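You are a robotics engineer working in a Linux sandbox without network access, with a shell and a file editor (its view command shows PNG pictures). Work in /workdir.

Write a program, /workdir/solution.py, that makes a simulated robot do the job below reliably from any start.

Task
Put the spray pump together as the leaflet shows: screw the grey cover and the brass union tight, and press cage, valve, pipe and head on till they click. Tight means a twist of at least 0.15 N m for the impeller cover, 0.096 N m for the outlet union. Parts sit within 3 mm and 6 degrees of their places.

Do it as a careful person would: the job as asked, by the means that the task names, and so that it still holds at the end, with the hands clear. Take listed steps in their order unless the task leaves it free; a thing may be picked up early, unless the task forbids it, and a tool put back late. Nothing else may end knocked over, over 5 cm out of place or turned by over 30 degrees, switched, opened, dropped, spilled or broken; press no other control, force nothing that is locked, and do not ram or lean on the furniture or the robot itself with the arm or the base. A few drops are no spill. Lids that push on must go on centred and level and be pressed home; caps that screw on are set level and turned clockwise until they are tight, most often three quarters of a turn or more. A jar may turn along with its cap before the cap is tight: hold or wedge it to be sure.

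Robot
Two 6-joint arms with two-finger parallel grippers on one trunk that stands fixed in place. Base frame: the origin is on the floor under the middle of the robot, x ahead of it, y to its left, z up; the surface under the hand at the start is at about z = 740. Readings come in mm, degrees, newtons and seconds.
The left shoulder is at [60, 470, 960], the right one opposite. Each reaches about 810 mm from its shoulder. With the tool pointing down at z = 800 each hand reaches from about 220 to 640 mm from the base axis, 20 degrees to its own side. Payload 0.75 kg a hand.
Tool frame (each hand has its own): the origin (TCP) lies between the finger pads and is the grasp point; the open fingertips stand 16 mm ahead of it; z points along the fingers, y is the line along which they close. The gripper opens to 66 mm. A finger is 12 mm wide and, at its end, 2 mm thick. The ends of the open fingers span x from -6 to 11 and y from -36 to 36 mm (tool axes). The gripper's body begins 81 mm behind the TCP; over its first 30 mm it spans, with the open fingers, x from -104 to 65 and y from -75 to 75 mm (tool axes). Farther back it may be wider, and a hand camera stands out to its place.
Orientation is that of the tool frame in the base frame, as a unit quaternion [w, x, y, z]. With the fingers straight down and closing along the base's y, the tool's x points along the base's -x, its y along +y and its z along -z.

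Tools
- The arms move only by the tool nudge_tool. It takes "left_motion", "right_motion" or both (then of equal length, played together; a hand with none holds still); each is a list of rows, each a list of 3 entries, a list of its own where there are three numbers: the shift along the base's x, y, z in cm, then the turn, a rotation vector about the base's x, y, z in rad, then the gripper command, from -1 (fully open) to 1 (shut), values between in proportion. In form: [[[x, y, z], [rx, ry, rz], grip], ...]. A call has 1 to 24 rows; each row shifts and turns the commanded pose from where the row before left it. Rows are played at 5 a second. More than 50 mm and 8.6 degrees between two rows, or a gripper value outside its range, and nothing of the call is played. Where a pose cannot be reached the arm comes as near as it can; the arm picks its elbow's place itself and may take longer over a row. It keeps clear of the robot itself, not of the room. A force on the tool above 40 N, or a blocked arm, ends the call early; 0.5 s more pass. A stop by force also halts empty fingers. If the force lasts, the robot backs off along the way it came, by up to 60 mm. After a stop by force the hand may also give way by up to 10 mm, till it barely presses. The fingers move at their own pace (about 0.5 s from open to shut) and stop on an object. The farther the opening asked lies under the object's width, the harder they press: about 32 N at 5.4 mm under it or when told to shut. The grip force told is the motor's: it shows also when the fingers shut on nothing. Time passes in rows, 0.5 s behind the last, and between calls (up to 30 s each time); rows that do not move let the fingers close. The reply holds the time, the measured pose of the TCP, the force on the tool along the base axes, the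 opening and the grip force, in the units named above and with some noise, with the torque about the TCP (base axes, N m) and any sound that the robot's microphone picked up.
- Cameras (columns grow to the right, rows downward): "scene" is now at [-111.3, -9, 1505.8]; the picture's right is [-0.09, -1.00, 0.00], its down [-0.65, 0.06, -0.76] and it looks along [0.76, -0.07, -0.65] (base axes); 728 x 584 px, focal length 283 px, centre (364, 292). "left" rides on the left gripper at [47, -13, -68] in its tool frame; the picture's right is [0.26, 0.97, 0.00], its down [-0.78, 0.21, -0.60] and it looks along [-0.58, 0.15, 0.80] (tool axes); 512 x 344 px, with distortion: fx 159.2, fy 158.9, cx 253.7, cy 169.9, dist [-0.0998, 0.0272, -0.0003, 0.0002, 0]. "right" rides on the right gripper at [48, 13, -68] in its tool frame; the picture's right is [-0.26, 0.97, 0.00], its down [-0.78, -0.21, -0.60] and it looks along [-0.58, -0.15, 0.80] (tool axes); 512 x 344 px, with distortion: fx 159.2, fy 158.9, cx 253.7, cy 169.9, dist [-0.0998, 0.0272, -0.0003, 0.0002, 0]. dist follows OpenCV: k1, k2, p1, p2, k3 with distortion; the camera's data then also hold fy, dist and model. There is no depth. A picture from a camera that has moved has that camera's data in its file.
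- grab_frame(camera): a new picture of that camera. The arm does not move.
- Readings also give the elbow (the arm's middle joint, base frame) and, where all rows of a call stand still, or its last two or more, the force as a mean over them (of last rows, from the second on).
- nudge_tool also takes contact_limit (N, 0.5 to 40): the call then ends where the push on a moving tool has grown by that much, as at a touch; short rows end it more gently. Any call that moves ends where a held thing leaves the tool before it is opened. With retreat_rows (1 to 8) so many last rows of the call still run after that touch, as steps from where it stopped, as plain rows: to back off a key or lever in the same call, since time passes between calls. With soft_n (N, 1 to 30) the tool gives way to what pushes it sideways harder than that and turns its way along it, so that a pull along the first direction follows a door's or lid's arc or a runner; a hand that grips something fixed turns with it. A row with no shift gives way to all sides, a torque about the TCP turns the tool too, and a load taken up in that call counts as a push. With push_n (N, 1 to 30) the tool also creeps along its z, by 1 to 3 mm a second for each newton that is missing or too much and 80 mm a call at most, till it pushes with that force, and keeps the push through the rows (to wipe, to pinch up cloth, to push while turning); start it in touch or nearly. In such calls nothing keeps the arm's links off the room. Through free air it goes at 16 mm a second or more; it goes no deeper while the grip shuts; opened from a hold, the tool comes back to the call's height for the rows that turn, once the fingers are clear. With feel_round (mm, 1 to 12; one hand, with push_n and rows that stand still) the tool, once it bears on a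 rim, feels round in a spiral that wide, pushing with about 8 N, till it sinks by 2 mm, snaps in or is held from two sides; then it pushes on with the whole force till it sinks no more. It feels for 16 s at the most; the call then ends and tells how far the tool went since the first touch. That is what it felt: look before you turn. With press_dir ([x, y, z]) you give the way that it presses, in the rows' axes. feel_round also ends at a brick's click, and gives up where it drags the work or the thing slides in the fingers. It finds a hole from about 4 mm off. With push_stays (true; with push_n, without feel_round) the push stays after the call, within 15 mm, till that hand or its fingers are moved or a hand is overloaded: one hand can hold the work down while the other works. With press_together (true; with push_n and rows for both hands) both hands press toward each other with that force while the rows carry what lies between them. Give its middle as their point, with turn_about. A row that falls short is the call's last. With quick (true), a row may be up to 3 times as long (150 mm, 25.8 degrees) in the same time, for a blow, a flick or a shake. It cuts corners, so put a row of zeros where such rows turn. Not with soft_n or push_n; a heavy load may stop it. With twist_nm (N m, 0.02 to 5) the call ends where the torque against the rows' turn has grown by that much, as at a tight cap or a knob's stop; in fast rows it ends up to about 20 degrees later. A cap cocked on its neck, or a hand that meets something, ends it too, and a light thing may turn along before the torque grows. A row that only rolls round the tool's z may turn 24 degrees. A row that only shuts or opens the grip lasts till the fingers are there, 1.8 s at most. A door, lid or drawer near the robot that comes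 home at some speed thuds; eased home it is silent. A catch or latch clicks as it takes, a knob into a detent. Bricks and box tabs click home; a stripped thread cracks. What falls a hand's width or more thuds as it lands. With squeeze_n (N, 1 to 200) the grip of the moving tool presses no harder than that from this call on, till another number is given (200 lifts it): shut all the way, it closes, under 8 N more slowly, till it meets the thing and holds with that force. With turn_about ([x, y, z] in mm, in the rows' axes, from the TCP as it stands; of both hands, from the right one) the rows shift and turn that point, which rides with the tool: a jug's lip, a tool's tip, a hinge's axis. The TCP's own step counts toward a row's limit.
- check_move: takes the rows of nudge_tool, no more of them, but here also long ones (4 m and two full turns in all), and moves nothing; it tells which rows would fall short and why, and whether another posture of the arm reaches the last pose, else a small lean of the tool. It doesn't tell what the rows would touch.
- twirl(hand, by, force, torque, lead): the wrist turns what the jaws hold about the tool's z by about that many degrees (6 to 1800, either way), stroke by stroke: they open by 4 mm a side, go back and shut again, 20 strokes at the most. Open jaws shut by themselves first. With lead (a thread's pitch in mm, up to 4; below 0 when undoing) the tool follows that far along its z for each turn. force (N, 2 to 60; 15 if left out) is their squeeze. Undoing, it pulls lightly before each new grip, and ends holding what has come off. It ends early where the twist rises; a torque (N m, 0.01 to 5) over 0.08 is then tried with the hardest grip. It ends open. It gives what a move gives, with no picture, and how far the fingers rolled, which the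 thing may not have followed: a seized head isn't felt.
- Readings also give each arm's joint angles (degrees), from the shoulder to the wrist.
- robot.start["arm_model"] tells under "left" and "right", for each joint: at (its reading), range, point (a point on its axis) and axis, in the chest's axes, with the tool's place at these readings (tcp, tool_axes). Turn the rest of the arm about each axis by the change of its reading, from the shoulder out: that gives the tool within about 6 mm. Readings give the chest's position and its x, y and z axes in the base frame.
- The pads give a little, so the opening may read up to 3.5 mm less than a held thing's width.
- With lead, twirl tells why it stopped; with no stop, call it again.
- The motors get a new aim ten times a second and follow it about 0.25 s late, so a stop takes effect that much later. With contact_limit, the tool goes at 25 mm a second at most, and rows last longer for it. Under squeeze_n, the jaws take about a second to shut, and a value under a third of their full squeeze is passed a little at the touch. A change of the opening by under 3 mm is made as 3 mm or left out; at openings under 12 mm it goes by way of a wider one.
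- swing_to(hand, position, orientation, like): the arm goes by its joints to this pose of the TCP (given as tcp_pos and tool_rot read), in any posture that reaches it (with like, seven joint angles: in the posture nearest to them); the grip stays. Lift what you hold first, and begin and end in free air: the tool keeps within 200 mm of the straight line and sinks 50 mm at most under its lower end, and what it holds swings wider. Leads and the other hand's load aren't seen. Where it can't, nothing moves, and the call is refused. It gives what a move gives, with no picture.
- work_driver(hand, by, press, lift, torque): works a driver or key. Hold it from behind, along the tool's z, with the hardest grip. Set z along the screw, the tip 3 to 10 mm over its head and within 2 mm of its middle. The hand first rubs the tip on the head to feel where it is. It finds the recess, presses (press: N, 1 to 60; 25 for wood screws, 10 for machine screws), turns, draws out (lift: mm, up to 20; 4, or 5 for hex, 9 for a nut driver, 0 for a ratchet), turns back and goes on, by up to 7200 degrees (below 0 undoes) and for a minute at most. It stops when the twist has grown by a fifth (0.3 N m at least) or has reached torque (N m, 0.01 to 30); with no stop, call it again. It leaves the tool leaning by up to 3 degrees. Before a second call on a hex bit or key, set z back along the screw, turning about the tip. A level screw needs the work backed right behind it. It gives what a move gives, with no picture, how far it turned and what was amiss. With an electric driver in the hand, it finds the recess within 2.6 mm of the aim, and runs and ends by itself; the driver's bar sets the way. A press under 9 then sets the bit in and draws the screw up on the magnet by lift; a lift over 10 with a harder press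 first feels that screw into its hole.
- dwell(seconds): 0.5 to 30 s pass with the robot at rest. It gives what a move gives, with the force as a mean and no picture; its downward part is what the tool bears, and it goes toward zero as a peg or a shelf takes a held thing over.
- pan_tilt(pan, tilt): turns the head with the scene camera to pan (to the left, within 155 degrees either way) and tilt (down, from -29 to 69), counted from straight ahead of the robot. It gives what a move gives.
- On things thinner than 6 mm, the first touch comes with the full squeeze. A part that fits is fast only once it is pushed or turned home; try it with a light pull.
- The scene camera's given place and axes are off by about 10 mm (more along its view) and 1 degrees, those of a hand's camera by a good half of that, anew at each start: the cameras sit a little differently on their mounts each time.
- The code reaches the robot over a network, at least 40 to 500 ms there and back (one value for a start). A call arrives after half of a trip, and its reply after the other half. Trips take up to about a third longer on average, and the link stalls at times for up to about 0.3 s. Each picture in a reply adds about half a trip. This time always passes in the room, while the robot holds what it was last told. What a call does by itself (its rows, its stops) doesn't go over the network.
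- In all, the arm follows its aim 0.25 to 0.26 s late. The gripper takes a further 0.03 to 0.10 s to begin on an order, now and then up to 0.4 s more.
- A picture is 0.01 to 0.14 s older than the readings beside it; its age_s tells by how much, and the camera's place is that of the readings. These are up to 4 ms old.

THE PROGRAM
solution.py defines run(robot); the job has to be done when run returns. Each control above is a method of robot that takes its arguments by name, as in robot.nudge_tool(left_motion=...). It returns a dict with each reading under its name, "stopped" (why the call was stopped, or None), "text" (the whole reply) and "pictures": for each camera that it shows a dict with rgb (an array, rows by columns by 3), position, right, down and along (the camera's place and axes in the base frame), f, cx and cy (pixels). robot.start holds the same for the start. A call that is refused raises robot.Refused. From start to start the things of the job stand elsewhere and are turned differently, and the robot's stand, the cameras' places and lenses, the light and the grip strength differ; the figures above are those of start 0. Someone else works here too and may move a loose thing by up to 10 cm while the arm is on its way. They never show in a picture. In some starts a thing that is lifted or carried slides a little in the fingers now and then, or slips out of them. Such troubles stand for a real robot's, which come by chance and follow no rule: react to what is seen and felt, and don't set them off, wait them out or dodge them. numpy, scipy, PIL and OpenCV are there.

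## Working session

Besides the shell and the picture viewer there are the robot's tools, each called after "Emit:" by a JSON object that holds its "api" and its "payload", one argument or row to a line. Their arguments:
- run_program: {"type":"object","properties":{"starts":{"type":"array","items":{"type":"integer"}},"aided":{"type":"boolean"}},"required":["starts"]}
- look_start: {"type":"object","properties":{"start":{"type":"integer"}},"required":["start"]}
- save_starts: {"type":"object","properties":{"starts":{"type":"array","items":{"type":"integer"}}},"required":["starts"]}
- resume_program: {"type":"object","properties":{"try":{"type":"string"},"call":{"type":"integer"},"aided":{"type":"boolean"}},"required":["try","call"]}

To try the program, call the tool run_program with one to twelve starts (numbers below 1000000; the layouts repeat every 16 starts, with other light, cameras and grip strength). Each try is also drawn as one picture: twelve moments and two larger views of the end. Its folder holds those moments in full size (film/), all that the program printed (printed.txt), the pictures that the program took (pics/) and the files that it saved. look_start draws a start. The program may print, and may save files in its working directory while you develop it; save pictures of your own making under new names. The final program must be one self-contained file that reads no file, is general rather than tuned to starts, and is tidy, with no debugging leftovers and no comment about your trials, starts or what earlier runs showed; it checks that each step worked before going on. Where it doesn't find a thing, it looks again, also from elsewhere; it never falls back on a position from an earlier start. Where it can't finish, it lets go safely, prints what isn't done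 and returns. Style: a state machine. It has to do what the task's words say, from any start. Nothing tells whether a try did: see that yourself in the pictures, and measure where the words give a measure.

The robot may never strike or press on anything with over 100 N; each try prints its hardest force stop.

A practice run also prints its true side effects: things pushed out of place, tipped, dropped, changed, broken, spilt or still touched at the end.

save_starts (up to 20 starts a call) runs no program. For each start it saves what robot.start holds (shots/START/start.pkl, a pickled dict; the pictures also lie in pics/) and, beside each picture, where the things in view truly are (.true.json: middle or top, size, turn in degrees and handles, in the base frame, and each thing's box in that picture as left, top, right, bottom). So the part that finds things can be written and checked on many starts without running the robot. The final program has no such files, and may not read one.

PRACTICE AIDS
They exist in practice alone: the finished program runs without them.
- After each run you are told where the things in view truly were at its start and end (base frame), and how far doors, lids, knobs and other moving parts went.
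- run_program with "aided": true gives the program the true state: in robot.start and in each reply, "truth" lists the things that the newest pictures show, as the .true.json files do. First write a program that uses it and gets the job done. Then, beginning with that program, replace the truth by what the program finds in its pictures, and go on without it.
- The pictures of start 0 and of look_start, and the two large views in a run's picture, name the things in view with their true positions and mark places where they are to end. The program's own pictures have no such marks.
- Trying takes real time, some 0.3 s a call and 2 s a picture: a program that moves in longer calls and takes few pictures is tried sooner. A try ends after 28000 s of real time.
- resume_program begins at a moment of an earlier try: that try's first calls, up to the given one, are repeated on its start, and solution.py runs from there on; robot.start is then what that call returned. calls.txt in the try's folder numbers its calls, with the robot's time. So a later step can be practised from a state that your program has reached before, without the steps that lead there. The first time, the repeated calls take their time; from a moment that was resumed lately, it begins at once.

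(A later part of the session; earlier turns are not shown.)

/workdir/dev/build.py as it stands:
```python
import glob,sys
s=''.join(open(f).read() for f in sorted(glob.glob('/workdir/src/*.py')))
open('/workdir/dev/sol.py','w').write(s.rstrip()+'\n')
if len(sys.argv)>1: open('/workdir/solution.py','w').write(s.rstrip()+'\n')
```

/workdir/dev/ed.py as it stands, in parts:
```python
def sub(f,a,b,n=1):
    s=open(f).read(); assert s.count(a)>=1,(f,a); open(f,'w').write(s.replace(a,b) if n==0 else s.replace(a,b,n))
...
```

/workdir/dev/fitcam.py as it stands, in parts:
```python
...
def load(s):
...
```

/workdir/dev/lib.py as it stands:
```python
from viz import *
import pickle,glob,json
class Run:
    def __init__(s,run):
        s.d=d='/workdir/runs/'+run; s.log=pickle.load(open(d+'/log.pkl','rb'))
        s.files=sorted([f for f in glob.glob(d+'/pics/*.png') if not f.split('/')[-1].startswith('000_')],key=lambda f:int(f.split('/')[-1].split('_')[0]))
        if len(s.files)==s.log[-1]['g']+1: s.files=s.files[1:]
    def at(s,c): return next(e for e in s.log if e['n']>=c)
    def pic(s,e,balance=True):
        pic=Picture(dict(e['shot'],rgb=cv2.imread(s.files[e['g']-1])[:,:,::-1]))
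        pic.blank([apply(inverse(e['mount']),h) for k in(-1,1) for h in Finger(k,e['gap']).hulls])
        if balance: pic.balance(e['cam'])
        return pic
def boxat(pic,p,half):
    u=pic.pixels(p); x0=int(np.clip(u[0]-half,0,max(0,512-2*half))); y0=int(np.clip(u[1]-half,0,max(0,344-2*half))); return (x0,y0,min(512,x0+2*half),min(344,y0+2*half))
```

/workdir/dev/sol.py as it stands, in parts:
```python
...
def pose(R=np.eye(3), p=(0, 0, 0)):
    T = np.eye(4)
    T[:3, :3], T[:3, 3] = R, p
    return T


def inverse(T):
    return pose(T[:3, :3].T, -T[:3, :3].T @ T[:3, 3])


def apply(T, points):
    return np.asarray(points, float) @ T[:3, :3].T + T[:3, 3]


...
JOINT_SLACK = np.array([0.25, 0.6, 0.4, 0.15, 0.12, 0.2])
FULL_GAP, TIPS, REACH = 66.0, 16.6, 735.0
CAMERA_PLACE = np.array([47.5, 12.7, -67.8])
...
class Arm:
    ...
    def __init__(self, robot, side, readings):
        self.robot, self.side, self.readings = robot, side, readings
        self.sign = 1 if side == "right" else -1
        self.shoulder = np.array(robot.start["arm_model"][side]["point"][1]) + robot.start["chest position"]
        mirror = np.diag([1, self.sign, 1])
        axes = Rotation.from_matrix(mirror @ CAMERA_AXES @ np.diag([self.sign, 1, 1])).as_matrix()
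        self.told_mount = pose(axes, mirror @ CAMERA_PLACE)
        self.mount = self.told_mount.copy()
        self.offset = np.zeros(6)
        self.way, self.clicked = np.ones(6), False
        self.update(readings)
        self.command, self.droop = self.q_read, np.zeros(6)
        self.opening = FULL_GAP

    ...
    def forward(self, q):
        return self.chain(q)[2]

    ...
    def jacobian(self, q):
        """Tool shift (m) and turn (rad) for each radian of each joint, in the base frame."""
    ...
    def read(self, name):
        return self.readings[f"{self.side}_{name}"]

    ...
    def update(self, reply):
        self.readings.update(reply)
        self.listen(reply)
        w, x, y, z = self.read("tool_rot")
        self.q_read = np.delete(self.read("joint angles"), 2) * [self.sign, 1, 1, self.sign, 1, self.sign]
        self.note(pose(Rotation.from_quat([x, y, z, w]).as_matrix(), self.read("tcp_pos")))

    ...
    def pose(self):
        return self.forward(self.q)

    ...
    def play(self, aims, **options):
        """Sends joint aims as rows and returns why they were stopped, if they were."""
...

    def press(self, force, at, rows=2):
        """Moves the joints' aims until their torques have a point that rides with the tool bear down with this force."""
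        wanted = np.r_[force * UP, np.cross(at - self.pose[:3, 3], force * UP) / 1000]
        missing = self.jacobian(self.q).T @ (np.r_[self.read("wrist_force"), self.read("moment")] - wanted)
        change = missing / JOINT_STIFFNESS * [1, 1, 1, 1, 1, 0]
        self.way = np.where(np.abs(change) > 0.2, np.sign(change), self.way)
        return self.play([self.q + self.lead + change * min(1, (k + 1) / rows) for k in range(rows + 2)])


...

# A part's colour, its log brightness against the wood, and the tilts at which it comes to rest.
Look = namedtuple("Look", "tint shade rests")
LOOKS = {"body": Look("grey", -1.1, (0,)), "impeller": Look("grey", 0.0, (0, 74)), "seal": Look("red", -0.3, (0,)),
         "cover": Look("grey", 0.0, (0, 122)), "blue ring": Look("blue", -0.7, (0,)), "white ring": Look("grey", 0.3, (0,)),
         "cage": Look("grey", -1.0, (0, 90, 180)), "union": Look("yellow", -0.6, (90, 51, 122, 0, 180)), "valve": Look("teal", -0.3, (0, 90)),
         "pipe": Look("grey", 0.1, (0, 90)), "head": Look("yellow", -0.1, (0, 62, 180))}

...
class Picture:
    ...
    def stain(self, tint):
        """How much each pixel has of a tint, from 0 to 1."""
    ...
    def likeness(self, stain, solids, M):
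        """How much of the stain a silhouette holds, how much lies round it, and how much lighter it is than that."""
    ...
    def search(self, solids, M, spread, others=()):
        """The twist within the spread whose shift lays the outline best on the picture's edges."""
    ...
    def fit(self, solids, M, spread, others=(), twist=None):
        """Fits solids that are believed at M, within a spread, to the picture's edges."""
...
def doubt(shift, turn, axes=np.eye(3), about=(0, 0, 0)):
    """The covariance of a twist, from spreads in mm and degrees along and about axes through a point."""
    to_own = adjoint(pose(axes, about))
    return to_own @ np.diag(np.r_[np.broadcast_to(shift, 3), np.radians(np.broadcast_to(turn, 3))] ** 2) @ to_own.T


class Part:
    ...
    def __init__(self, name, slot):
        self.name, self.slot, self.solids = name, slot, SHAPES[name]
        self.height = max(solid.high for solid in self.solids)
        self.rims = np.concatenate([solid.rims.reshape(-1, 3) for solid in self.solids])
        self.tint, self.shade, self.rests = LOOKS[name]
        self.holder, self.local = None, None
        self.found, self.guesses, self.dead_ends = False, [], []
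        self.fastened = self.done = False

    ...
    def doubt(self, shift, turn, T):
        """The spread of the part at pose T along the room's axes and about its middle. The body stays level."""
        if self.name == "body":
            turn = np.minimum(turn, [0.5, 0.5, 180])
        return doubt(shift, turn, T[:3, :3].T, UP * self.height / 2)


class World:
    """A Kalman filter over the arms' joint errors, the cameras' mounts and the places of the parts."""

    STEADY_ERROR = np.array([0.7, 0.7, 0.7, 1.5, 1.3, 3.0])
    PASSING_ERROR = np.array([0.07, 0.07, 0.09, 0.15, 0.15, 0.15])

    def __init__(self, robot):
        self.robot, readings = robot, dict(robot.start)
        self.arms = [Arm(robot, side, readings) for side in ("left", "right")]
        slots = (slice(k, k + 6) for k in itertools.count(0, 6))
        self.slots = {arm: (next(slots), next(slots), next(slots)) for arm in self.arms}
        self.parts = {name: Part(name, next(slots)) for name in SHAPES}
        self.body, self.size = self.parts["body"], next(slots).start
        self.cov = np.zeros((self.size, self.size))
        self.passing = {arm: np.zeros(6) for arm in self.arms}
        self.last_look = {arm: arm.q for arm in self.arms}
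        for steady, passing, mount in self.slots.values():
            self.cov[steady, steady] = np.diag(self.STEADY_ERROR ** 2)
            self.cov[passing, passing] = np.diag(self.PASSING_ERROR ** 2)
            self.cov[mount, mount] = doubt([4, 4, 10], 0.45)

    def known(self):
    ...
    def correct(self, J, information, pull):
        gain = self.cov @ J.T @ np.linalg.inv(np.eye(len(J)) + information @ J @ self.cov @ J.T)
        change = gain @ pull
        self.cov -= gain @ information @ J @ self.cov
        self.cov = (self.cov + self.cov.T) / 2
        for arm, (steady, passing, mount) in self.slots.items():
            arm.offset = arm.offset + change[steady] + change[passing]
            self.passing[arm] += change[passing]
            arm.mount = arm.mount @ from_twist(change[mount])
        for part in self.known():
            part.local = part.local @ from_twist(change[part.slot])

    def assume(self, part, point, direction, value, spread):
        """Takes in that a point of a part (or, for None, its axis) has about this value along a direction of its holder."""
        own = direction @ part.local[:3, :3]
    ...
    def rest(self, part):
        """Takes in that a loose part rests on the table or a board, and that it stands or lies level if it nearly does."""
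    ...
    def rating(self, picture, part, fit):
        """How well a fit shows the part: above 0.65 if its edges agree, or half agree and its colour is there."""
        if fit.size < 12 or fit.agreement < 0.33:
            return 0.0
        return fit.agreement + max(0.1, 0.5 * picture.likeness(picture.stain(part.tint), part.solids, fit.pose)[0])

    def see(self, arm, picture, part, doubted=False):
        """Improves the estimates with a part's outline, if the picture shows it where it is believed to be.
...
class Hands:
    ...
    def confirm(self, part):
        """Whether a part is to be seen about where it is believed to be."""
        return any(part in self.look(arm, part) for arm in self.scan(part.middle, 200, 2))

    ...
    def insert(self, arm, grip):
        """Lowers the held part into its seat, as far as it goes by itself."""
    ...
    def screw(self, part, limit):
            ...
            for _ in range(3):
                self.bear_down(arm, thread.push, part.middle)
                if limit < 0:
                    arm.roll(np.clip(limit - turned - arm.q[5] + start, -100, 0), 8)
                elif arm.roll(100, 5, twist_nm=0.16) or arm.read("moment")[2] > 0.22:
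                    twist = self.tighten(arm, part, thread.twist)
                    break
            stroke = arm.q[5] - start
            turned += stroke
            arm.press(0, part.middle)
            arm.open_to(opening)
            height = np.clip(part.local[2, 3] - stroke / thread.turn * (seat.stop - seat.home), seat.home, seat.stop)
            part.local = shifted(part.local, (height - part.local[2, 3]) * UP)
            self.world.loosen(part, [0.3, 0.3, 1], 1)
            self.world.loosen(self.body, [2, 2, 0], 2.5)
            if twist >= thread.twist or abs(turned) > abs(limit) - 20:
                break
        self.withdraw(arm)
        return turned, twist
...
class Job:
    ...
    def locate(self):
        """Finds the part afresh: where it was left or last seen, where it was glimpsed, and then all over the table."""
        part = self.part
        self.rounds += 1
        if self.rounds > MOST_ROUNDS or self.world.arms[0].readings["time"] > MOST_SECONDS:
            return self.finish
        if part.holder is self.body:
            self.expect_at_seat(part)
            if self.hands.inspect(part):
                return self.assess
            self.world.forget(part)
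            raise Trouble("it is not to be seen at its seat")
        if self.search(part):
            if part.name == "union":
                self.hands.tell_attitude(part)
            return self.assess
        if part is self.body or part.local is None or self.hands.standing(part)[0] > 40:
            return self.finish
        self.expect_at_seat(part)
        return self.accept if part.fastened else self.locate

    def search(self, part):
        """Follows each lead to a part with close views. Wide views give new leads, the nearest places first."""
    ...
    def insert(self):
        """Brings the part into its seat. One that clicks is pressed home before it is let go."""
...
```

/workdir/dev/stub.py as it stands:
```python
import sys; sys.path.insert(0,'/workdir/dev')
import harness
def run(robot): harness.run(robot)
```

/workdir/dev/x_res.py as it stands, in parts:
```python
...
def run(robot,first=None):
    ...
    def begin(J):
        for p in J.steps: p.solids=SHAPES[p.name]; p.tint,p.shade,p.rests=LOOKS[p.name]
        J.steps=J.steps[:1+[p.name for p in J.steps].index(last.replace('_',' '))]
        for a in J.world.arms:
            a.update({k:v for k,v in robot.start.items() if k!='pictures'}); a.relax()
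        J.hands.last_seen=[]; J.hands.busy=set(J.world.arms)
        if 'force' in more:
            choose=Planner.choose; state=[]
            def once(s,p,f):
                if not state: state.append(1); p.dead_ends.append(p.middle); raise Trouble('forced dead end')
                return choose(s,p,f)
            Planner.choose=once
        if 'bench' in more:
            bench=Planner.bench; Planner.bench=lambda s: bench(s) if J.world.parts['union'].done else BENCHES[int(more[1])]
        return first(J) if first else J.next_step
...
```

```bash
cd /workdir/dev && cat > t.py <<'E'
from lib import *
import os,collections
S=collections.defaultdict(list)
for d in sorted(glob.glob('/workdir/runs/05[36]_*')+glob.glob('/workdir/runs/065_*')):
    if not os.path.exists(d+'/log.pkl'): continue
    log=pickle.load(open(d+'/log.pkl','rb')); txt=open(d+'/log.txt').read()
    import re
    acc={m[2]:int(m[1]) for m in re.finditer(r'\[(\d+)\] ACCEPT (.*?) t=',txt)}; beg={}
    for m in re.finditer(r'\[(\d+)\] LOCATE (.*?) t=',txt): beg.setdefault(m[2],int(m[1]))
    for e in log:
        for n,f in e['fits'].items():
            if f[4]>.65 and beg.get(n,1e9)<=e['n']<=acc.get(n,0): S[n].append((f[1],2*(f[4]-f[1])))
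np.set_printoptions(precision=2)
for n,v in S.items():
    v=np.array(v); print(n,len(v),'agr',np.percentile(v[:,0],[2,10,50]),'share',np.percentile(v[:,1],[1,3,10,50]),'low %.3f'%(v[:,1]<.21).mean())
E
python3 t.py
```

```text
body 429 agr [0.38 0.59 0.72] share [0.3  0.4  0.56 0.73] low 0.000
impeller 388 agr [0.5  0.61 0.73] share [0.67 0.73 0.79 0.9 ] low 0.000
seal 409 agr [0.62 0.7  0.83] share [0.69 0.7  0.72 0.98] low 0.000
cover 681 agr [0.52 0.59 0.72] share [0.56 0.61 0.67 0.96] low 0.000
blue ring 419 agr [0.45 0.54 0.73] share [0.82 0.84 0.9  0.97] low 0.002
white ring 372 agr [0.49 0.57 0.76] share [0.72 0.79 0.87 0.97] low 0.000
cage 371 agr [0.67 0.73 0.84] share [0.59 0.61 0.66 0.77] low 0.000
union 1002 agr [0.48 0.58 0.72] share [0.57 0.65 0.75 0.87] low 0.000
valve 571 agr [0.5  0.57 0.72] share [0.59 0.61 0.66 0.74] low 0.000
pipe 529 agr [0.52 0.62 0.8 ] share [0.2  0.2  0.21 0.37] low 0.104
head 725 agr [0.58 0.66 0.81] share [0.68 0.73 0.78 0.94] low 0.000
```

```bash
cd /workdir/dev && cat ed.py && cat > /tmp/e1.py <<'E'
import sys; sys.path.insert(0,'/workdir/dev')
from ed import *
sub(B,'''        self.told_mount = pose(axes, mirror @ CAMERA_PLACE)
        self.mount = self.told_mount.copy()
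        self.offset = np.zeros(6)
        self.way, self.clicked = np.ones(6), False
        self.update(readings)
''','''        self.mount, self.offset = pose(axes, mirror @ CAMERA_PLACE), np.zeros(6)
        self.way, self.clicked = np.ones(6), False
        self.update(readings)
        self.told_mount = pose(axes, apply(inverse(self.pose), robot.start["pictures"][side]["position"]))
''')
sub(B,'''    def press(self, force, at, rows=2):''','''    def ease(self):
        """Takes the push off the joints without moving them."""
        return self.play([self.q + self.lead / 2, self.q, self.q])

    def press(self, force, at, rows=2):''')
sub(W,'''    STEADY_ERROR = np.array([0.7, 0.7, 0.7, 1.5, 1.3, 3.0])
''','''    STEADY_ERROR = np.array([2.2, 2.0, 2.0, 3.8, 3.0, 3.0])
''')
sub(W,'''        for steady, passing, mount in self.slots.values():
            self.cov[steady, steady] = np.diag(self.STEADY_ERROR ** 2)
            self.cov[passing, passing] = np.diag(self.PASSING_ERROR ** 2)
            self.cov[mount, mount] = doubt([4, 4, 10], 0.45)
''','''        for arm, (steady, passing, mount) in self.slots.items():
            self.cov[steady, steady] = np.diag(self.STEADY_ERROR ** 2)
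            self.cov[passing, passing] = np.diag(self.PASSING_ERROR ** 2)
            self.cov[mount, mount] = doubt([4, 4, 10], 0.45)
            # The joints' errors tilt the tool by degrees, but at the fingertips they cancel to within a few mm.
            J = np.zeros((3, self.size))
            J[:, steady] = arm.jacobian(WORKING_POSTURE)[:3] * math.radians(1000)
            self.correct(J, np.eye(3) / 4 ** 2, np.zeros(3))
''')
sub(B,'''FULL_GAP, TIPS, REACH''','''WORKING_POSTURE = np.array([0, 25, 85, 0, 70, 0.0])
FULL_GAP, TIPS, REACH''')
sub(W,'''        if fit.size < 12 or fit.agreement < 0.33:
            return 0.0
        return fit.agreement + max(0.1, 0.5 * picture.likeness(picture.stain(part.tint), part.solids, fit.pose)[0])
''','''        if fit.size < 12 or fit.agreement < 0.33:
            return 0.0
        share = picture.likeness(picture.stain(part.tint), part.solids, fit.pose)[0]
        return fit.agreement + max(0.1, 0.5 * share) if part.done or share >= part.least_share else 0.0
''')
sub(W,'''        self.tint, self.shade, self.rests = LOOKS[name]''','''        self.tint, self.shade, self.rests, self.least_share = LOOKS[name]''')
sub(C,'''# A part's colour, its log brightness against the wood, and the tilts at which it comes to rest.
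Look = namedtuple("Look", "tint shade rests")
LOOKS = {"body": Look("grey", -1.1, (0,)), "impeller"''','''# A part's colour, its log brightness against the wood, the tilts at which it comes to rest, and how much of it shows
# that colour at least while nothing covers it.
Look = namedtuple("Look", "tint shade rests least_share", defaults=[0.35])
LOOKS = {"body": Look("grey", -1.1, (0,), 0), "impeller"''')
sub(C,'''"pipe": Look("grey", 0.1, (0, 90))''','''"pipe": Look("grey", 0.1, (0, 90), 0)''')
sub(G,'''            turned += stroke
            arm.press(0, part.middle)
''','''            turned += stroke
            arm.ease()
''')
sub(J,'''        if self.search(part):
            if part.name == "union":''','''        is_loaded = any(other.holder is part for other in self.steps)
        if is_loaded and part.found and self.hands.confirm(part) or self.search(part):
            if part.name == "union":''')
E
python3 /tmp/e1.py && sed -i 's/p.tint,p.shade,p.rests=LOOKS/p.tint,p.shade,p.rests,p.least_share=LOOKS/' x_res.py && cd .. && python3 dev/build.py && cd dev && cat > t.py <<'E'
from lib import *
import types
st=pickle.load(open('/workdir/shots/101/start.pkl','rb')); W=World(types.SimpleNamespace(start=st)); X=np.load('offs.npy')
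a=W.arms[1]; print(a.told_mount[:3,3],a.forward(WORKING_POSTURE)[:3,3]-a.shoulder); C=W.cov[W.slots[a][0],W.slots[a][0]]; print(np.sqrt(np.diag(C)),np.sqrt(np.einsum('ni,ij,nj->n',X,np.linalg.inv(C),X)))
E
python3 t.py
```

```text
def sub(f,a,b,n=1):
    s=open(f).read(); assert s.count(a)>=1,(f,a); open(f,'w').write(s.replace(a,b) if n==0 else s.replace(a,b,n))
S='/workdir/src/'; P=S+'f_plan.py'; G=S+'g_skills.py'; W=S+'e_world.py'; X=S+'e_x_find.py'; J=S+'h_job.py'; A=S+'a_base.py'; B=S+'b_arm.py'; C=S+'c_shapes.py'; D=S+'d_sight.py'
[ 41.7  11.1 -58.1] [463.    0.  -55.8]
[1.3 0.9 1.4 3.1 2.  3. ] [1.3 1.3 1.9 1.2 1.  1.8 1.7 1.5 2.1 2.7 2.3 2.2 1.3 1.  2.5 1.2 0.9 2.7 1.8]
```

```bash
cd /workdir && cp -r src src_067 && cp dev/stub.py solution.py
```

```text
(no output)
```

Emit:
{"api": "run_program", "payload": {
  "starts": [101,111,109,113,118,119,120,121,122,123,124,126],
  "aided": true
}}

```text
start 101: the program ran to its end; ended at 1811 s after 1088 calls; force stops 0; side effects: none; picture: runs/068_start101/film.png
truly, at the start (base frame, mm): pump body middle [601.0, -80.0, 771.0], turned -21.0 degrees; impeller middle [546.0, 102.0, 774.0], turned -60.0 degrees; seal ring middle [517.0, 186.0, 763.0], turned -90.0 degrees; coarse filter ring middle [592.0, 169.0, 756.0], turned -82.0 degrees; fine filter ring middle [475.0, 100.0, 755.0], turned -81.0 degrees; impeller cover middle [517.0, 269.0, 769.0], turned -90.0 degrees; filter cage middle [614.0, 287.0, 765.0], turned 110.0 degrees; outlet union middle [642.0, -219.0, 753.0], turned -144.0 degrees; check valve middle [564.0, -266.0, 760.0], turned -54.0 degrees; riser pipe middle [592.0, -220.0, 783.0], turned -87.0 degrees; spray head middle [572.0, -318.0, 764.0],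 turned -84.0 degrees; riser board middle [556.0, -260.0, 750.0], turned -87.0 degrees; filter board middle [559.0, 186.0, 752.0], turned -90.0 degrees
truly, at the end (base frame, mm): pump body middle [311.0, 0.0, 771.0], turned -94.0 degrees; seal ring middle [313.0, 22.0, 794.0], turned -151.0 degrees; coarse filter ring middle [313.0, 23.0, 815.0], turned -118.0 degrees; fine filter ring middle [313.0, 22.0, 828.0], turned -105.0 degrees; impeller cover middle [313.0, 22.0, 815.0], turned 173.0 degrees; filter cage middle [313.0, 22.0, 824.0], turned 56.0 degrees; outlet union middle [308.0, -43.0, 804.0], turned -48.0 degrees; check valve middle [308.0, -43.0, 829.0], turned 17.0 degrees; riser pipe middle [308.0, -43.0, 871.0], turned -173.0 degrees; spray head middle [308.0, -43.0, 909.0], turned -34.0 degrees; riser board middle [542.0, -269.0, 750.0], turned -87.0 degrees; filter board middle [560.0, 183.0, 752.0], turned -90.0 degrees
cover: turned by 729 degrees to a twist of 0.51 N m
union: something is in the fingers' way
union: something is in the fingers' way
union: turned by 1093 degrees to a twist of 0.35 N m
The pump is put together.

start 111: the program ran to its end; ended at 1748 s after 993 calls; force stops 1, the hardest at 40 N; side effects: none; picture: runs/068_start111/film.png
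truly, at the start (base frame, mm): pump body middle [559.0, -48.0, 771.0], turned 131.0 degrees; impeller middle [553.0, 112.0, 774.0], turned 179.0 degrees; seal ring middle [517.0, 186.0, 763.0], turned -90.0 degrees; coarse filter ring middle [622.0, 155.0, 756.0], turned 169.0 degrees; fine filter ring middle [465.0, 90.0, 752.0], turned 20.0 degrees; impeller cover middle [497.0, 320.0, 766.0], turned -139.0 degrees; filter cage middle [605.0, 304.0, 765.0], turned -28.0 degrees; outlet union middle [553.0, -210.0, 762.0], turned 165.0 degrees; check valve middle [468.0, -244.0, 753.0], turned 90.0 degrees; riser pipe middle [591.0, -211.0, 783.0], turned -82.0 degrees; spray head middle [506.0, -289.0, 764.0], turned 56.0 degrees; filter board middle [559.0, 186.0, 752.0], turned -90.0 degrees; riser board middle [558.0, -254.0, 750.0], turned -82.0 degrees
truly, at the end (base frame, mm): pump body middle [311.0, -10.0, 771.0], turned -102.0 degrees; seal ring middle [315.0, 11.0, 794.0], turned -141.0 degrees; coarse filter ring middle [315.0, 11.0, 815.0], turned 53.0 degrees; fine filter ring middle [315.0, 10.0, 828.0], turned -5.0 degrees; impeller cover middle [315.0, 11.0, 815.0], turned -140.0 degrees; filter cage middle [315.0, 11.0, 824.0], turned -89.0 degrees; outlet union middle [302.0, -52.0, 804.0], turned -133.0 degrees; check valve middle [302.0, -52.0, 829.0], turned 42.0 degrees; riser pipe middle [302.0, -53.0, 871.0], turned -50.0 degrees; spray head middle [302.0, -53.0, 909.0], turned 98.0 degrees; riser board middle [548.0, -257.0, 750.0], turned -80.0 degrees; filter board middle [558.0, 186.0, 752.0], turned -90.0 degrees
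cover: turned by 730 degrees to a twist of 0.64 N m
union: turned by 1103 degrees to a twist of 0.42 N m
The pump is put together.

start 109: the program ran to its end; ended at 2083 s after 1111 calls; force stops 0; side effects: none; picture: runs/068_start109/film.png
truly, at the start (base frame, mm): pump body middle [574.0, -93.0, 771.0], turned 66.0 degrees; impeller middle [503.0, 54.0, 774.0], turned -92.0 degrees; seal ring middle [505.0, 134.0, 763.0], turned -92.0 degrees; coarse filter ring middle [603.0, 27.0, 756.0], turned -178.0 degrees; fine filter ring middle [637.0, 111.0, 753.0], turned 89.0 degrees; impeller cover middle [472.0, 245.0, 767.0], turned 17.0 degrees; filter cage middle [607.0, 262.0, 762.0], turned 158.0 degrees; outlet union middle [551.0, -311.0, 762.0], turned 155.0 degrees; check valve middle [473.0, -400.0, 751.0], turned 93.0 degrees; riser pipe middle [596.0, -263.0, 783.0], turned -92.0 degrees; spray head middle [642.0, -381.0, 755.0], turned -16.0 degrees; filter board middle [547.0, 132.0, 752.0], turned -92.0 degrees; riser board middle [557.0, -300.0, 750.0], turned -92.0 degrees
truly, at the end (base frame, mm): pump body middle [297.0, 2.0, 771.0], turned -111.0 degrees; coarse filter ring middle [305.0, 22.0, 815.0], turned 75.0 degrees; fine filter ring middle [305.0, 22.0, 828.0], turned -39.0 degrees; impeller cover middle [305.0, 22.0, 815.0], turned -10.0 degrees; filter cage middle [305.0, 22.0, 824.0], turned 109.0 degrees; outlet union middle [282.0, -38.0, 804.0], turned -110.0 degrees; check valve middle [281.0, -39.0, 830.0], turned 133.0 degrees; riser pipe middle [281.0, -40.0, 872.0], turned -38.0 degrees; spray head middle [280.0, -40.0, 909.0], turned 55.0 degrees; riser board middle [555.0, -301.0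, 750.0], turned -92.0 degrees; filter board middle [538.0, 134.0, 752.0], turned -93.0 degrees; folded yellow t-shirt middle [570.0, 727.0, 750.0], turned -91.0 degrees
cover: turned by 730 degrees to a twist of 0.44 N m
union: turned by 1106 degrees to a twist of 0.44 N m
The pump is put together.

start 113: the program ran to its end; ended at 1787 s after 1202 calls; force stops 0; side effects: none; picture: runs/068_start113/film.png
truly, at the start (base frame, mm): pump body middle [547.0, -74.0, 771.0], turned -175.0 degrees; impeller middle [515.0, 83.0, 774.0], turned 177.0 degrees; seal ring middle [524.0, 199.0, 763.0], turned -94.0 degrees; coarse filter ring middle [650.0, 69.0, 753.0], turned 165.0 degrees; fine filter ring middle [635.0, 195.0, 755.0], turned 24.0 degrees; impeller cover middle [541.0, 310.0, 769.0], turned 59.0 degrees; filter cage middle [625.0, 271.0, 765.0], turned -77.0 degrees; outlet union middle [535.0, -162.0, 753.0], turned 172.0 degrees; check valve middle [510.0, -345.0, 751.0], turned -75.0 degrees; riser pipe middle [597.0, -211.0, 783.0], turned -90.0 degrees; spray head middle [562.0, -307.0, 764.0], turned -83.0 degrees; riser board middle [559.0, -249.0, 750.0], turned -90.0 degrees; filter board middle [565.0, 196.0, 752.0], turned -94.0 degrees
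truly, at the end (base frame, mm): pump body middle [311.0, -6.0, 771.0], turned -93.0 degrees; seal ring middle [313.0, 15.0, 794.0], turned -151.0 degrees; coarse filter ring middle [313.0, 16.0, 815.0], turned 113.0 degrees; fine filter ring middle [312.0, 16.0, 828.0], turned 8.0 degrees; impeller cover middle [313.0, 16.0, 815.0], turned -8.0 degrees; filter cage middle [313.0, 16.0, 824.0], turned -135.0 degrees; outlet union middle [309.0, -49.0, 804.0], turned -153.0 degrees; check valve middle [309.0, -49.0, 829.0], turned -127.0 degrees; riser pipe middle [309.0, -49.0, 871.0], turned -64.0 degrees; spray head middle [309.0, -49.0, 909.0], turned -33.0 degrees; riser board middle [556.0, -251.0, 750.0], turned -89.0 degrees; filter board middle [568.0, 197.0, 752.0], turned -93.0 degrees
cover: turned by 732 degrees to a twist of 0.61 N m
white ring: it is not to be seen in the hand
white ring: it is not to be seen at its seat
union: turned by 1094 degrees to a twist of 0.39 N m
The pump is put together.

start 118: the program ran to its end; ended at 1918 s after 1084 calls; force stops 0; side effects: none; picture: runs/068_start118/film.png
truly, at the start (base frame, mm): pump body middle [525.0, -106.0, 771.0], turned 170.0 degrees; impeller middle [465.0, 91.0, 765.0], turned 176.0 degrees; seal ring middle [517.0, 186.0, 763.0], turned -90.0 degrees; coarse filter ring middle [573.0, 91.0, 756.0], turned -132.0 degrees; fine filter ring middle [622.0, 160.0, 755.0], turned 80.0 degrees; impeller cover middle [517.0, 269.0, 769.0], turned -90.0 degrees; filter cage middle [601.0, 269.0, 765.0], turned -90.0 degrees; outlet union middle [568.0, -203.0, 762.0], turned -3.0 degrees; check valve middle [552.0, -263.0, 760.0], turned 13.0 degrees; riser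 pipe middle [603.0, -214.0, 783.0], turned -93.0 degrees; spray head middle [720.0, -198.0, 755.0], turned 107.0 degrees; riser board middle [563.0, -250.0, 750.0], turned -93.0 degrees; filter board middle [559.0, 186.0, 752.0], turned -90.0 degrees
truly, at the end (base frame, mm): pump body middle [313.0, -10.0, 771.0], turned -90.0 degrees; seal ring middle [313.0, 12.0, 794.0], turned -148.0 degrees; coarse filter ring middle [313.0, 12.0, 815.0], turned 137.0 degrees; fine filter ring middle [313.0, 12.0, 828.0], turned 142.0 degrees; impeller cover middle [313.0, 12.0, 815.0], turned 130.0 degrees; filter cage middle [313.0, 12.0, 824.0], turned -126.0 degrees; outlet union middle [312.0, -53.0, 804.0], turned 158.0 degrees; check valve middle [312.0, -53.0, 829.0], turned -112.0 degrees; riser pipe middle [313.0, -54.0, 871.0], turned -69.0 degrees; spray head middle [313.0, -54.0, 909.0], turned -74.0 degrees; riser board middle [561.0, -248.0, 750.0], turned -93.0 degrees; filter board middle [559.0, 183.0, 752.0], turned -90.0 degrees
cover: turned by 745 degrees to a twist of 0.54 N m
union: turned by 1092 degrees to a twist of 0.37 N m
The pump is put together.

start 119: the program ran to its end; ended at 1864 s after 1112 calls; force stops 0; side effects: none; picture: runs/068_start119/film.png
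truly, at the start (base frame, mm): pump body middle [509.0, -32.0, 771.0], turned 136.0 degrees; impeller middle [485.0, 84.0, 774.0], turned -166.0 degrees; seal ring middle [516.0, 181.0, 763.0], turned -92.0 degrees; coarse filter ring middle [639.0, 80.0, 756.0], turned 136.0 degrees; fine filter ring middle [600.0, 178.0, 755.0], turned -92.0 degrees; impeller cover middle [508.0, 258.0, 769.0], turned -88.0 degrees; filter cage middle [625.0, 290.0, 765.0], turned 6.0 degrees; outlet union middle [499.0, -187.0, 762.0], turned -162.0 degrees; check valve middle [509.0, -246.0, 760.0], turned 44.0 degrees; riser pipe middle [607.0, -217.0, 783.0], turned -98.0 degrees; spray head middle [570.0, -268.0, 764.0], turned -9.0 degrees; riser board middle [564.0, -249.0, 750.0], turned -98.0 degrees; filter board middle [558.0, 179.0, 752.0], turned -92.0 degrees
truly, at the end (base frame, mm): pump body middle [318.0, -5.0, 771.0], turned -83.0 degrees; seal ring middle [316.0, 16.0, 794.0], turned -130.0 degrees; coarse filter ring middle [315.0, 17.0, 815.0], turned 28.0 degrees; fine filter ring middle [315.0, 17.0, 828.0], turned -133.0 degrees; impeller cover middle [315.0, 17.0, 815.0], turned -114.0 degrees; filter cage middle [315.0, 17.0, 824.0], turned -60.0 degrees; outlet union middle [324.0, -48.0, 804.0], turned -121.0 degrees; check valve middle [324.0, -48.0, 829.0], turned 56.0 degrees; riser pipe middle [324.0, -48.0, 871.0], turned -67.0 degrees; spray head middle [324.0, -48.0, 909.0], turned 21.0 degrees; riser board middle [563.0, -250.0, 750.0], turned -98.0 degrees; filter board middle [557.0, 175.0, 752.0], turned -92.0 degrees
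cover: turned by 734 degrees to a twist of 0.46 N m
union: turned by 1088 degrees to a twist of 0.37 N m
The pump is put together.

start 120: the program ran to its end; ended at 1588 s after 1038 calls; force stops 0; side effects: none; picture: runs/068_start120/film.png
truly, at the start (base frame, mm): pump body middle [594.0, -25.0, 771.0], turned -9.0 degrees; impeller middle [486.0, 113.0, 774.0], turned 138.0 degrees; seal ring middle [515.0, 197.0, 763.0], turned -87.0 degrees; coarse filter ring middle [639.0, 136.0, 756.0], turned 51.0 degrees; fine filter ring middle [629.0, 207.0, 755.0], turned -86.0 degrees; impeller cover middle [528.0, 302.0, 769.0], turned 89.0 degrees; filter cage middle [630.0, 295.0, 765.0], turned -161.0 degrees; outlet union middle [498.0, -261.0, 762.0], turned 96.0 degrees; check valve middle [536.0, -142.0, 751.0], turned -105.0 degrees; riser pipe middle [597.0, -211.0, 783.0], turned -90.0 degrees; spray head middle [567.0, -306.0, 764.0], turned -61.0 degrees; filter board middle [557.0, 199.0, 752.0], turned -87.0 degrees; riser board middle [559.0, -249.0, 750.0], turned -90.0 degrees
truly, at the end (base frame, mm): pump body middle [310.0, -7.0, 771.0], turned -90.0 degrees; seal ring middle [310.0, 15.0, 794.0], turned -140.0 degrees; coarse filter ring middle [310.0, 15.0, 815.0], turned 123.0 degrees; fine filter ring middle [309.0, 14.0, 828.0], turned -113.0 degrees; impeller cover middle [310.0, 15.0, 815.0], turned 28.0 degrees; filter cage middle [310.0, 15.0, 824.0], turned 142.0 degrees; outlet union middle [310.0, -50.0, 804.0], turned -128.0 degrees; check valve middle [310.0, -50.0, 829.0], turned -112.0 degrees; riser pipe middle [310.0, -50.0, 871.0], turned -61.0 degrees; spray head middle [310.0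, -50.0, 909.0], turned -21.0 degrees; riser board middle [559.0, -249.0, 750.0], turned -90.0 degrees; filter board middle [557.0, 198.0, 752.0], turned -87.0 degrees
cover: turned by 731 degrees to a twist of 0.52 N m
union: turned by 1094 degrees to a twist of 0.32 N m
The pump is put together.

start 121: the program ran to its end; ended at 1875 s after 1305 calls; force stops 0; side effects: none; picture: runs/068_start121/film.png
truly, at the start (base frame, mm): pump body middle [525.0, -53.0, 771.0], turned 122.0 degrees; impeller middle [503.0, 116.0, 774.0], turned -96.0 degrees; seal ring middle [511.0, 196.0, 763.0], turned -96.0 degrees; coarse filter ring middle [637.0, 111.0, 754.0], turned -110.0 degrees; fine filter ring middle [576.0, 187.0, 755.0], turned 38.0 degrees; impeller cover middle [479.0, 281.0, 769.0], turned -169.0 degrees; filter cage middle [636.0, 315.0, 761.0], turned -110.0 degrees; outlet union middle [502.0, -252.0, 762.0], turned -136.0 degrees; check valve middle [615.0, -303.0, 760.0], turned -3.0 degrees; riser pipe middle [606.0, -234.0, 783.0], turned -106.0 degrees; spray head middle [562.0, -302.0, 764.0], turned 112.0 degrees; filter board middle [553.0, 191.0, 752.0], turned -96.0 degrees
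truly, at the end (base frame, mm): pump body middle [308.0, 3.0, 771.0], turned -82.0 degrees; coarse filter ring middle [305.0, 25.0, 815.0], turned -124.0 degrees; impeller cover middle [305.0, 25.0, 815.0], turned 128.0 degrees; filter cage middle [305.0, 25.0, 824.0], turned 176.0 degrees; outlet union middle [314.0, -39.0, 804.0], turned -124.0 degrees; check valve middle [313.0, -39.0, 830.0], turned -38.0 degrees; riser pipe middle [312.0, -40.0, 872.0], turned -71.0 degrees; spray head middle [311.0, -40.0, 909.0], turned -108.0 degrees; riser board middle [559.0, -261.0, 750.0], turned -105.0 degrees; filter board middle [542.0, 192.0, 752.0], turned -97.0 degrees
cover: turned by 733 degrees to a twist of 0.51 N m
union: turned by 1093 degrees to a twist of 0.42 N m
The pump is put together.

start 122: the program ran to its end; ended at 1851 s after 1052 calls; force stops 0; side effects: none; picture: runs/068_start122/film.png
truly, at the start (base frame, mm): pump body middle [538.0, -60.0, 771.0], turned -37.0 degrees; impeller middle [529.0, 112.0, 774.0], turned -114.0 degrees; seal ring middle [534.0, 219.0, 763.0], turned -80.0 degrees; coarse filter ring middle [607.0, 134.0, 756.0], turned 29.0 degrees; fine filter ring middle [626.0, 246.0, 755.0], turned 133.0 degrees; impeller cover middle [489.0, 297.0, 769.0], turned 82.0 degrees; filter cage middle [603.0, 315.0, 765.0], turned -80.0 degrees; outlet union middle [508.0, -173.0, 753.0], turned 70.0 degrees; check valve middle [494.0, -331.0, 760.0], turned -38.0 degrees; riser pipe middle [601.0, -220.0, 783.0], turned -87.0 degrees; spray head middle [580.0, -312.0, 764.0], turned -109.0 degrees; riser board middle [565.0, -260.0, 750.0], turned -87.0 degrees; filter board middle [576.0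, 226.0, 752.0], turned -80.0 degrees
truly, at the end (base frame, mm): pump body middle [305.0, 4.0, 771.0], turned -85.0 degrees; seal ring middle [303.0, 26.0, 794.0], turned -128.0 degrees; coarse filter ring middle [303.0, 26.0, 815.0], turned -80.0 degrees; fine filter ring middle [303.0, 26.0, 828.0], turned 121.0 degrees; impeller cover middle [303.0, 26.0, 815.0], turned 45.0 degrees; filter cage middle [303.0, 26.0, 824.0], turned -131.0 degrees; outlet union middle [308.0, -39.0, 804.0], turned 164.0 degrees; check valve middle [308.0, -38.0, 829.0], turned 172.0 degrees; riser pipe middle [309.0, -38.0, 871.0], turned -57.0 degrees; spray head middle [309.0, -37.0, 909.0], turned -58.0 degrees; riser board middle [562.0, -262.0, 750.0], turned -86.0 degrees; filter board middle [575.0, 225.0, 752.0], turned -80.0 degrees
cover: turned by 729 degrees to a twist of 0.58 N m
union: turned by 1085 degrees to a twist of 0.41 N m
The pump is put together.

start 123: the program ran to its end; ended at 1741 s after 1146 calls; force stops 0; side effects: none; picture: runs/068_start123/film.png
truly, at the start (base frame, mm): pump body middle [587.0, -41.0, 771.0], turned -39.0 degrees; impeller middle [546.0, 79.0, 774.0], turned 28.0 degrees; seal ring middle [509.0, 177.0, 763.0], turned -87.0 degrees; coarse filter ring middle [631.0, 65.0, 756.0], turned 171.0 degrees; fine filter ring middle [630.0, 198.0, 755.0], turned -1.0 degrees; impeller cover middle [505.0, 260.0, 769.0], turned -87.0 degrees; filter cage middle [587.0, 290.0, 765.0], turned 32.0 degrees; outlet union middle [608.0, -240.0, 762.0], turned -89.0 degrees; check valve middle [633.0, -317.0, 753.0], turned 3.0 degrees; riser pipe middle [585.0, -196.0, 783.0], turned -78.0 degrees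; spray head middle [486.0, -166.0, 755.0], turned -80.0 degrees; filter board middle [551.0, 179.0, 752.0], turned -87.0 degrees; riser board middle [556.0, -241.0, 750.0], turned -78.0 degrees
truly, at the end (base frame, mm): pump body middle [317.0, -6.0, 771.0], turned -87.0 degrees; seal ring middle [315.0, 16.0, 794.0], turned -155.0 degrees; coarse filter ring middle [315.0, 15.0, 815.0], turned 4.0 degrees; fine filter ring middle [315.0, 15.0, 828.0], turned -26.0 degrees; impeller cover middle [315.0, 16.0, 815.0], turned -97.0 degrees; filter cage middle [315.0, 16.0, 824.0], turned -20.0 degrees; outlet union middle [319.0, -49.0, 804.0], turned -137.0 degrees; check valve middle [319.0, -49.0, 829.0], turned -49.0 degrees; riser pipe middle [319.0, -49.0, 871.0], turned -44.0 degrees; spray head middle [319.0, -49.0, 909.0], turned -50.0 degrees; riser board middle [556.0, -241.0, 750.0], turned -78.0 degrees; filter board middle [550.0, 177.0, 752.0], turned -87.0 degrees
cover: turned by 727 degrees to a twist of 0.61 N m
blue ring: the body is not to be seen
union: turned by 1108 degrees to a twist of 0.39 N m
The pump is put together.

start 124: the program ran to its end; ended at 1812 s after 1165 calls; force stops 0; side effects: none; picture: runs/068_start124/film.png
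truly, at the start (base frame, mm): pump body middle [509.0, -56.0, 771.0], turned 177.0 degrees; impeller middle [557.0, 130.0, 774.0], turned -93.0 degrees; seal ring middle [517.0, 186.0, 763.0], turned -90.0 degrees; coarse filter ring middle [625.0, 163.0, 756.0], turned -165.0 degrees; fine filter ring middle [653.0, 267.0, 752.0], turned -89.0 degrees; impeller cover middle [466.0, 280.0, 767.0], turned -116.0 degrees; filter cage middle [573.0, 277.0, 765.0], turned 178.0 degrees; outlet union middle [420.0, -415.0, 753.0], turned -130.0 degrees; check valve middle [552.0, -189.0, 760.0], turned -120.0 degrees; riser pipe middle [597.0, -211.0, 783.0], turned -90.0 degrees; spray head middle [538.0, -314.0, 764.0], turned -139.0 degrees; riser board middle [559.0, -249.0, 750.0], turned -90.0 degrees; folded yellow t-shirt middle [570.0, 776.0, 750.0], turned -91.0 degrees; filter board middle [559.0, 186.0, 752.0], turned -90.0 degrees
truly, at the end (base frame, mm): pump body middle [318.0, -12.0, 771.0], turned -90.0 degrees; seal ring middle [318.0, 10.0, 794.0], turned -136.0 degrees; coarse filter ring middle [318.0, 10.0, 815.0], turned 173.0 degrees; fine filter ring middle [318.0, 10.0, 828.0], turned 124.0 degrees; impeller cover middle [318.0, 10.0, 815.0], turned -110.0 degrees; filter cage middle [318.0, 10.0, 824.0], turned 123.0 degrees; outlet union middle [318.0, -55.0, 804.0], turned 127.0 degrees; check valve middle [318.0, -55.0, 829.0], turned 43.0 degrees; riser pipe middle [319.0, -54.0, 872.0], turned 168.0 degrees; spray head middle [319.0, -54.0, 909.0], turned -88.0 degrees; riser board middle [555.0, -251.0, 750.0], turned -89.0 degrees; filter board middle [556.0, 184.0, 752.0], turned -89.0 degrees
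cover: turned by 729 degrees to a twist of 0.60 N m
union: turned by 1101 degrees to a twist of 0.37 N m
pipe: it does not go in
The pump is put together.

start 126: the program ran to its end; ended at 1896 s after 1171 calls; force stops 0; side effects: none; picture: runs/068_start126/film.png
truly, at the start (base frame, mm): pump body middle [599.0, -57.0, 771.0], turned 37.0 degrees; impeller middle [550.0, 103.0, 774.0], turned -7.0 degrees; seal ring middle [515.0, 186.0, 763.0], turned -87.0 degrees; coarse filter ring middle [636.0, 88.0, 756.0], turned 77.0 degrees; fine filter ring middle [596.0, 208.0, 755.0], turned 97.0 degrees; impeller cover middle [475.0, 259.0, 769.0], turned 23.0 degrees; filter cage middle [645.0, 295.0, 762.0], turned -111.0 degrees; outlet union middle [550.0, -264.0, 762.0], turned 5.0 degrees; check valve middle [544.0, -302.0, 760.0], turned 98.0 degrees; riser pipe middle [590.0, -219.0, 783.0], turned -91.0 degrees; spray head middle [603.0, -278.0, 764.0], turned 160.0 degrees; filter board middle [557.0, 188.0, 752.0], turned -87.0 degrees; riser board middle [551.0, -256.0, 750.0], turned -91.0 degrees
truly, at the end (base frame, mm): pump body middle [306.0, 2.0, 771.0], turned -72.0 degrees; coarse filter ring middle [299.0, 23.0, 815.0], turned -48.0 degrees; fine filter ring middle [299.0, 22.0, 828.0], turned 83.0 degrees; impeller cover middle [299.0, 23.0, 815.0], turned -29.0 degrees; filter cage middle [299.0, 23.0, 824.0], turned -51.0 degrees; outlet union middle [319.0, -39.0, 804.0], turned -68.0 degrees; check valve middle [319.0, -39.0, 829.0], turned 41.0 degrees; riser pipe middle [319.0, -39.0, 871.0], turned -74.0 degrees; spray head middle [319.0, -40.0, 909.0], turned -149.0 degrees; riser board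 middle [551.0, -256.0, 750.0], turned -91.0 degrees; filter board middle [558.0, 186.0, 752.0], turned -87.0 degrees
cover: turned by 731 degrees to a twist of 0.57 N m
union: it does not go in
union: turned by 1086 degrees to a twist of 0.39 N m
The pump is put together.
```

```bash
cd /workdir && python3 dev/build.py x && head -40 solution.py && wc solution.py && python3 -c "import ast;ast.parse(open('solution.py').read());print('ok')" && diff -rq src src_067; grep -n "open(\|pickle\|truth" solution.py | head
```

```text
"""Assembles the spray pump as its leaflet shows, with two arms and their hand cameras.

Lengths are in mm and angles in degrees unless said otherwise. A pose is a 4 x 4 matrix.
"""
import functools
import itertools
import math
import re
from collections import namedtuple

import cv2
import numpy as np
from scipy.spatial.transform import Rotation

TABLE, BOARD, BOSS, DECK = 740.0, 749.0, 761.0, 791.0
WORK_AREA = np.array([[172.0, -580.0], [765.0, 480.0]])
UP = np.array([0.0, 0.0, 1.0])


# ------------------------------------------------------------------ geometry

def unit(v):
    v = np.asarray(v, float)
    return v / (np.linalg.norm(v, axis=-1, keepdims=True) + 1e-12)


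def norm(v):
    return float(np.linalg.norm(v))


def rot_y(angle):
    c, s = math.cos(math.radians(angle)), math.sin(math.radians(angle))
    return np.array([[c, 0, s], [0, 1, 0], [-s, 0, c]])


def rot_z(angle):
    c, s = math.cos(math.radians(angle)), math.sin(math.radians(angle))
    return np.array([[c, -s, 0], [s, c, 0], [0, 0, 1]])


  2079  13533 108141 solution.py
ok
1181:def wide_open(grip):
1292:            room = min(self.hand_room(U, wide_open(grip), others, floor - 8) for U in (T, before))
1602:        arm.opening = wide_open(grip)
1623:            arm.open_to(wide_open(grip), rows=3)
```

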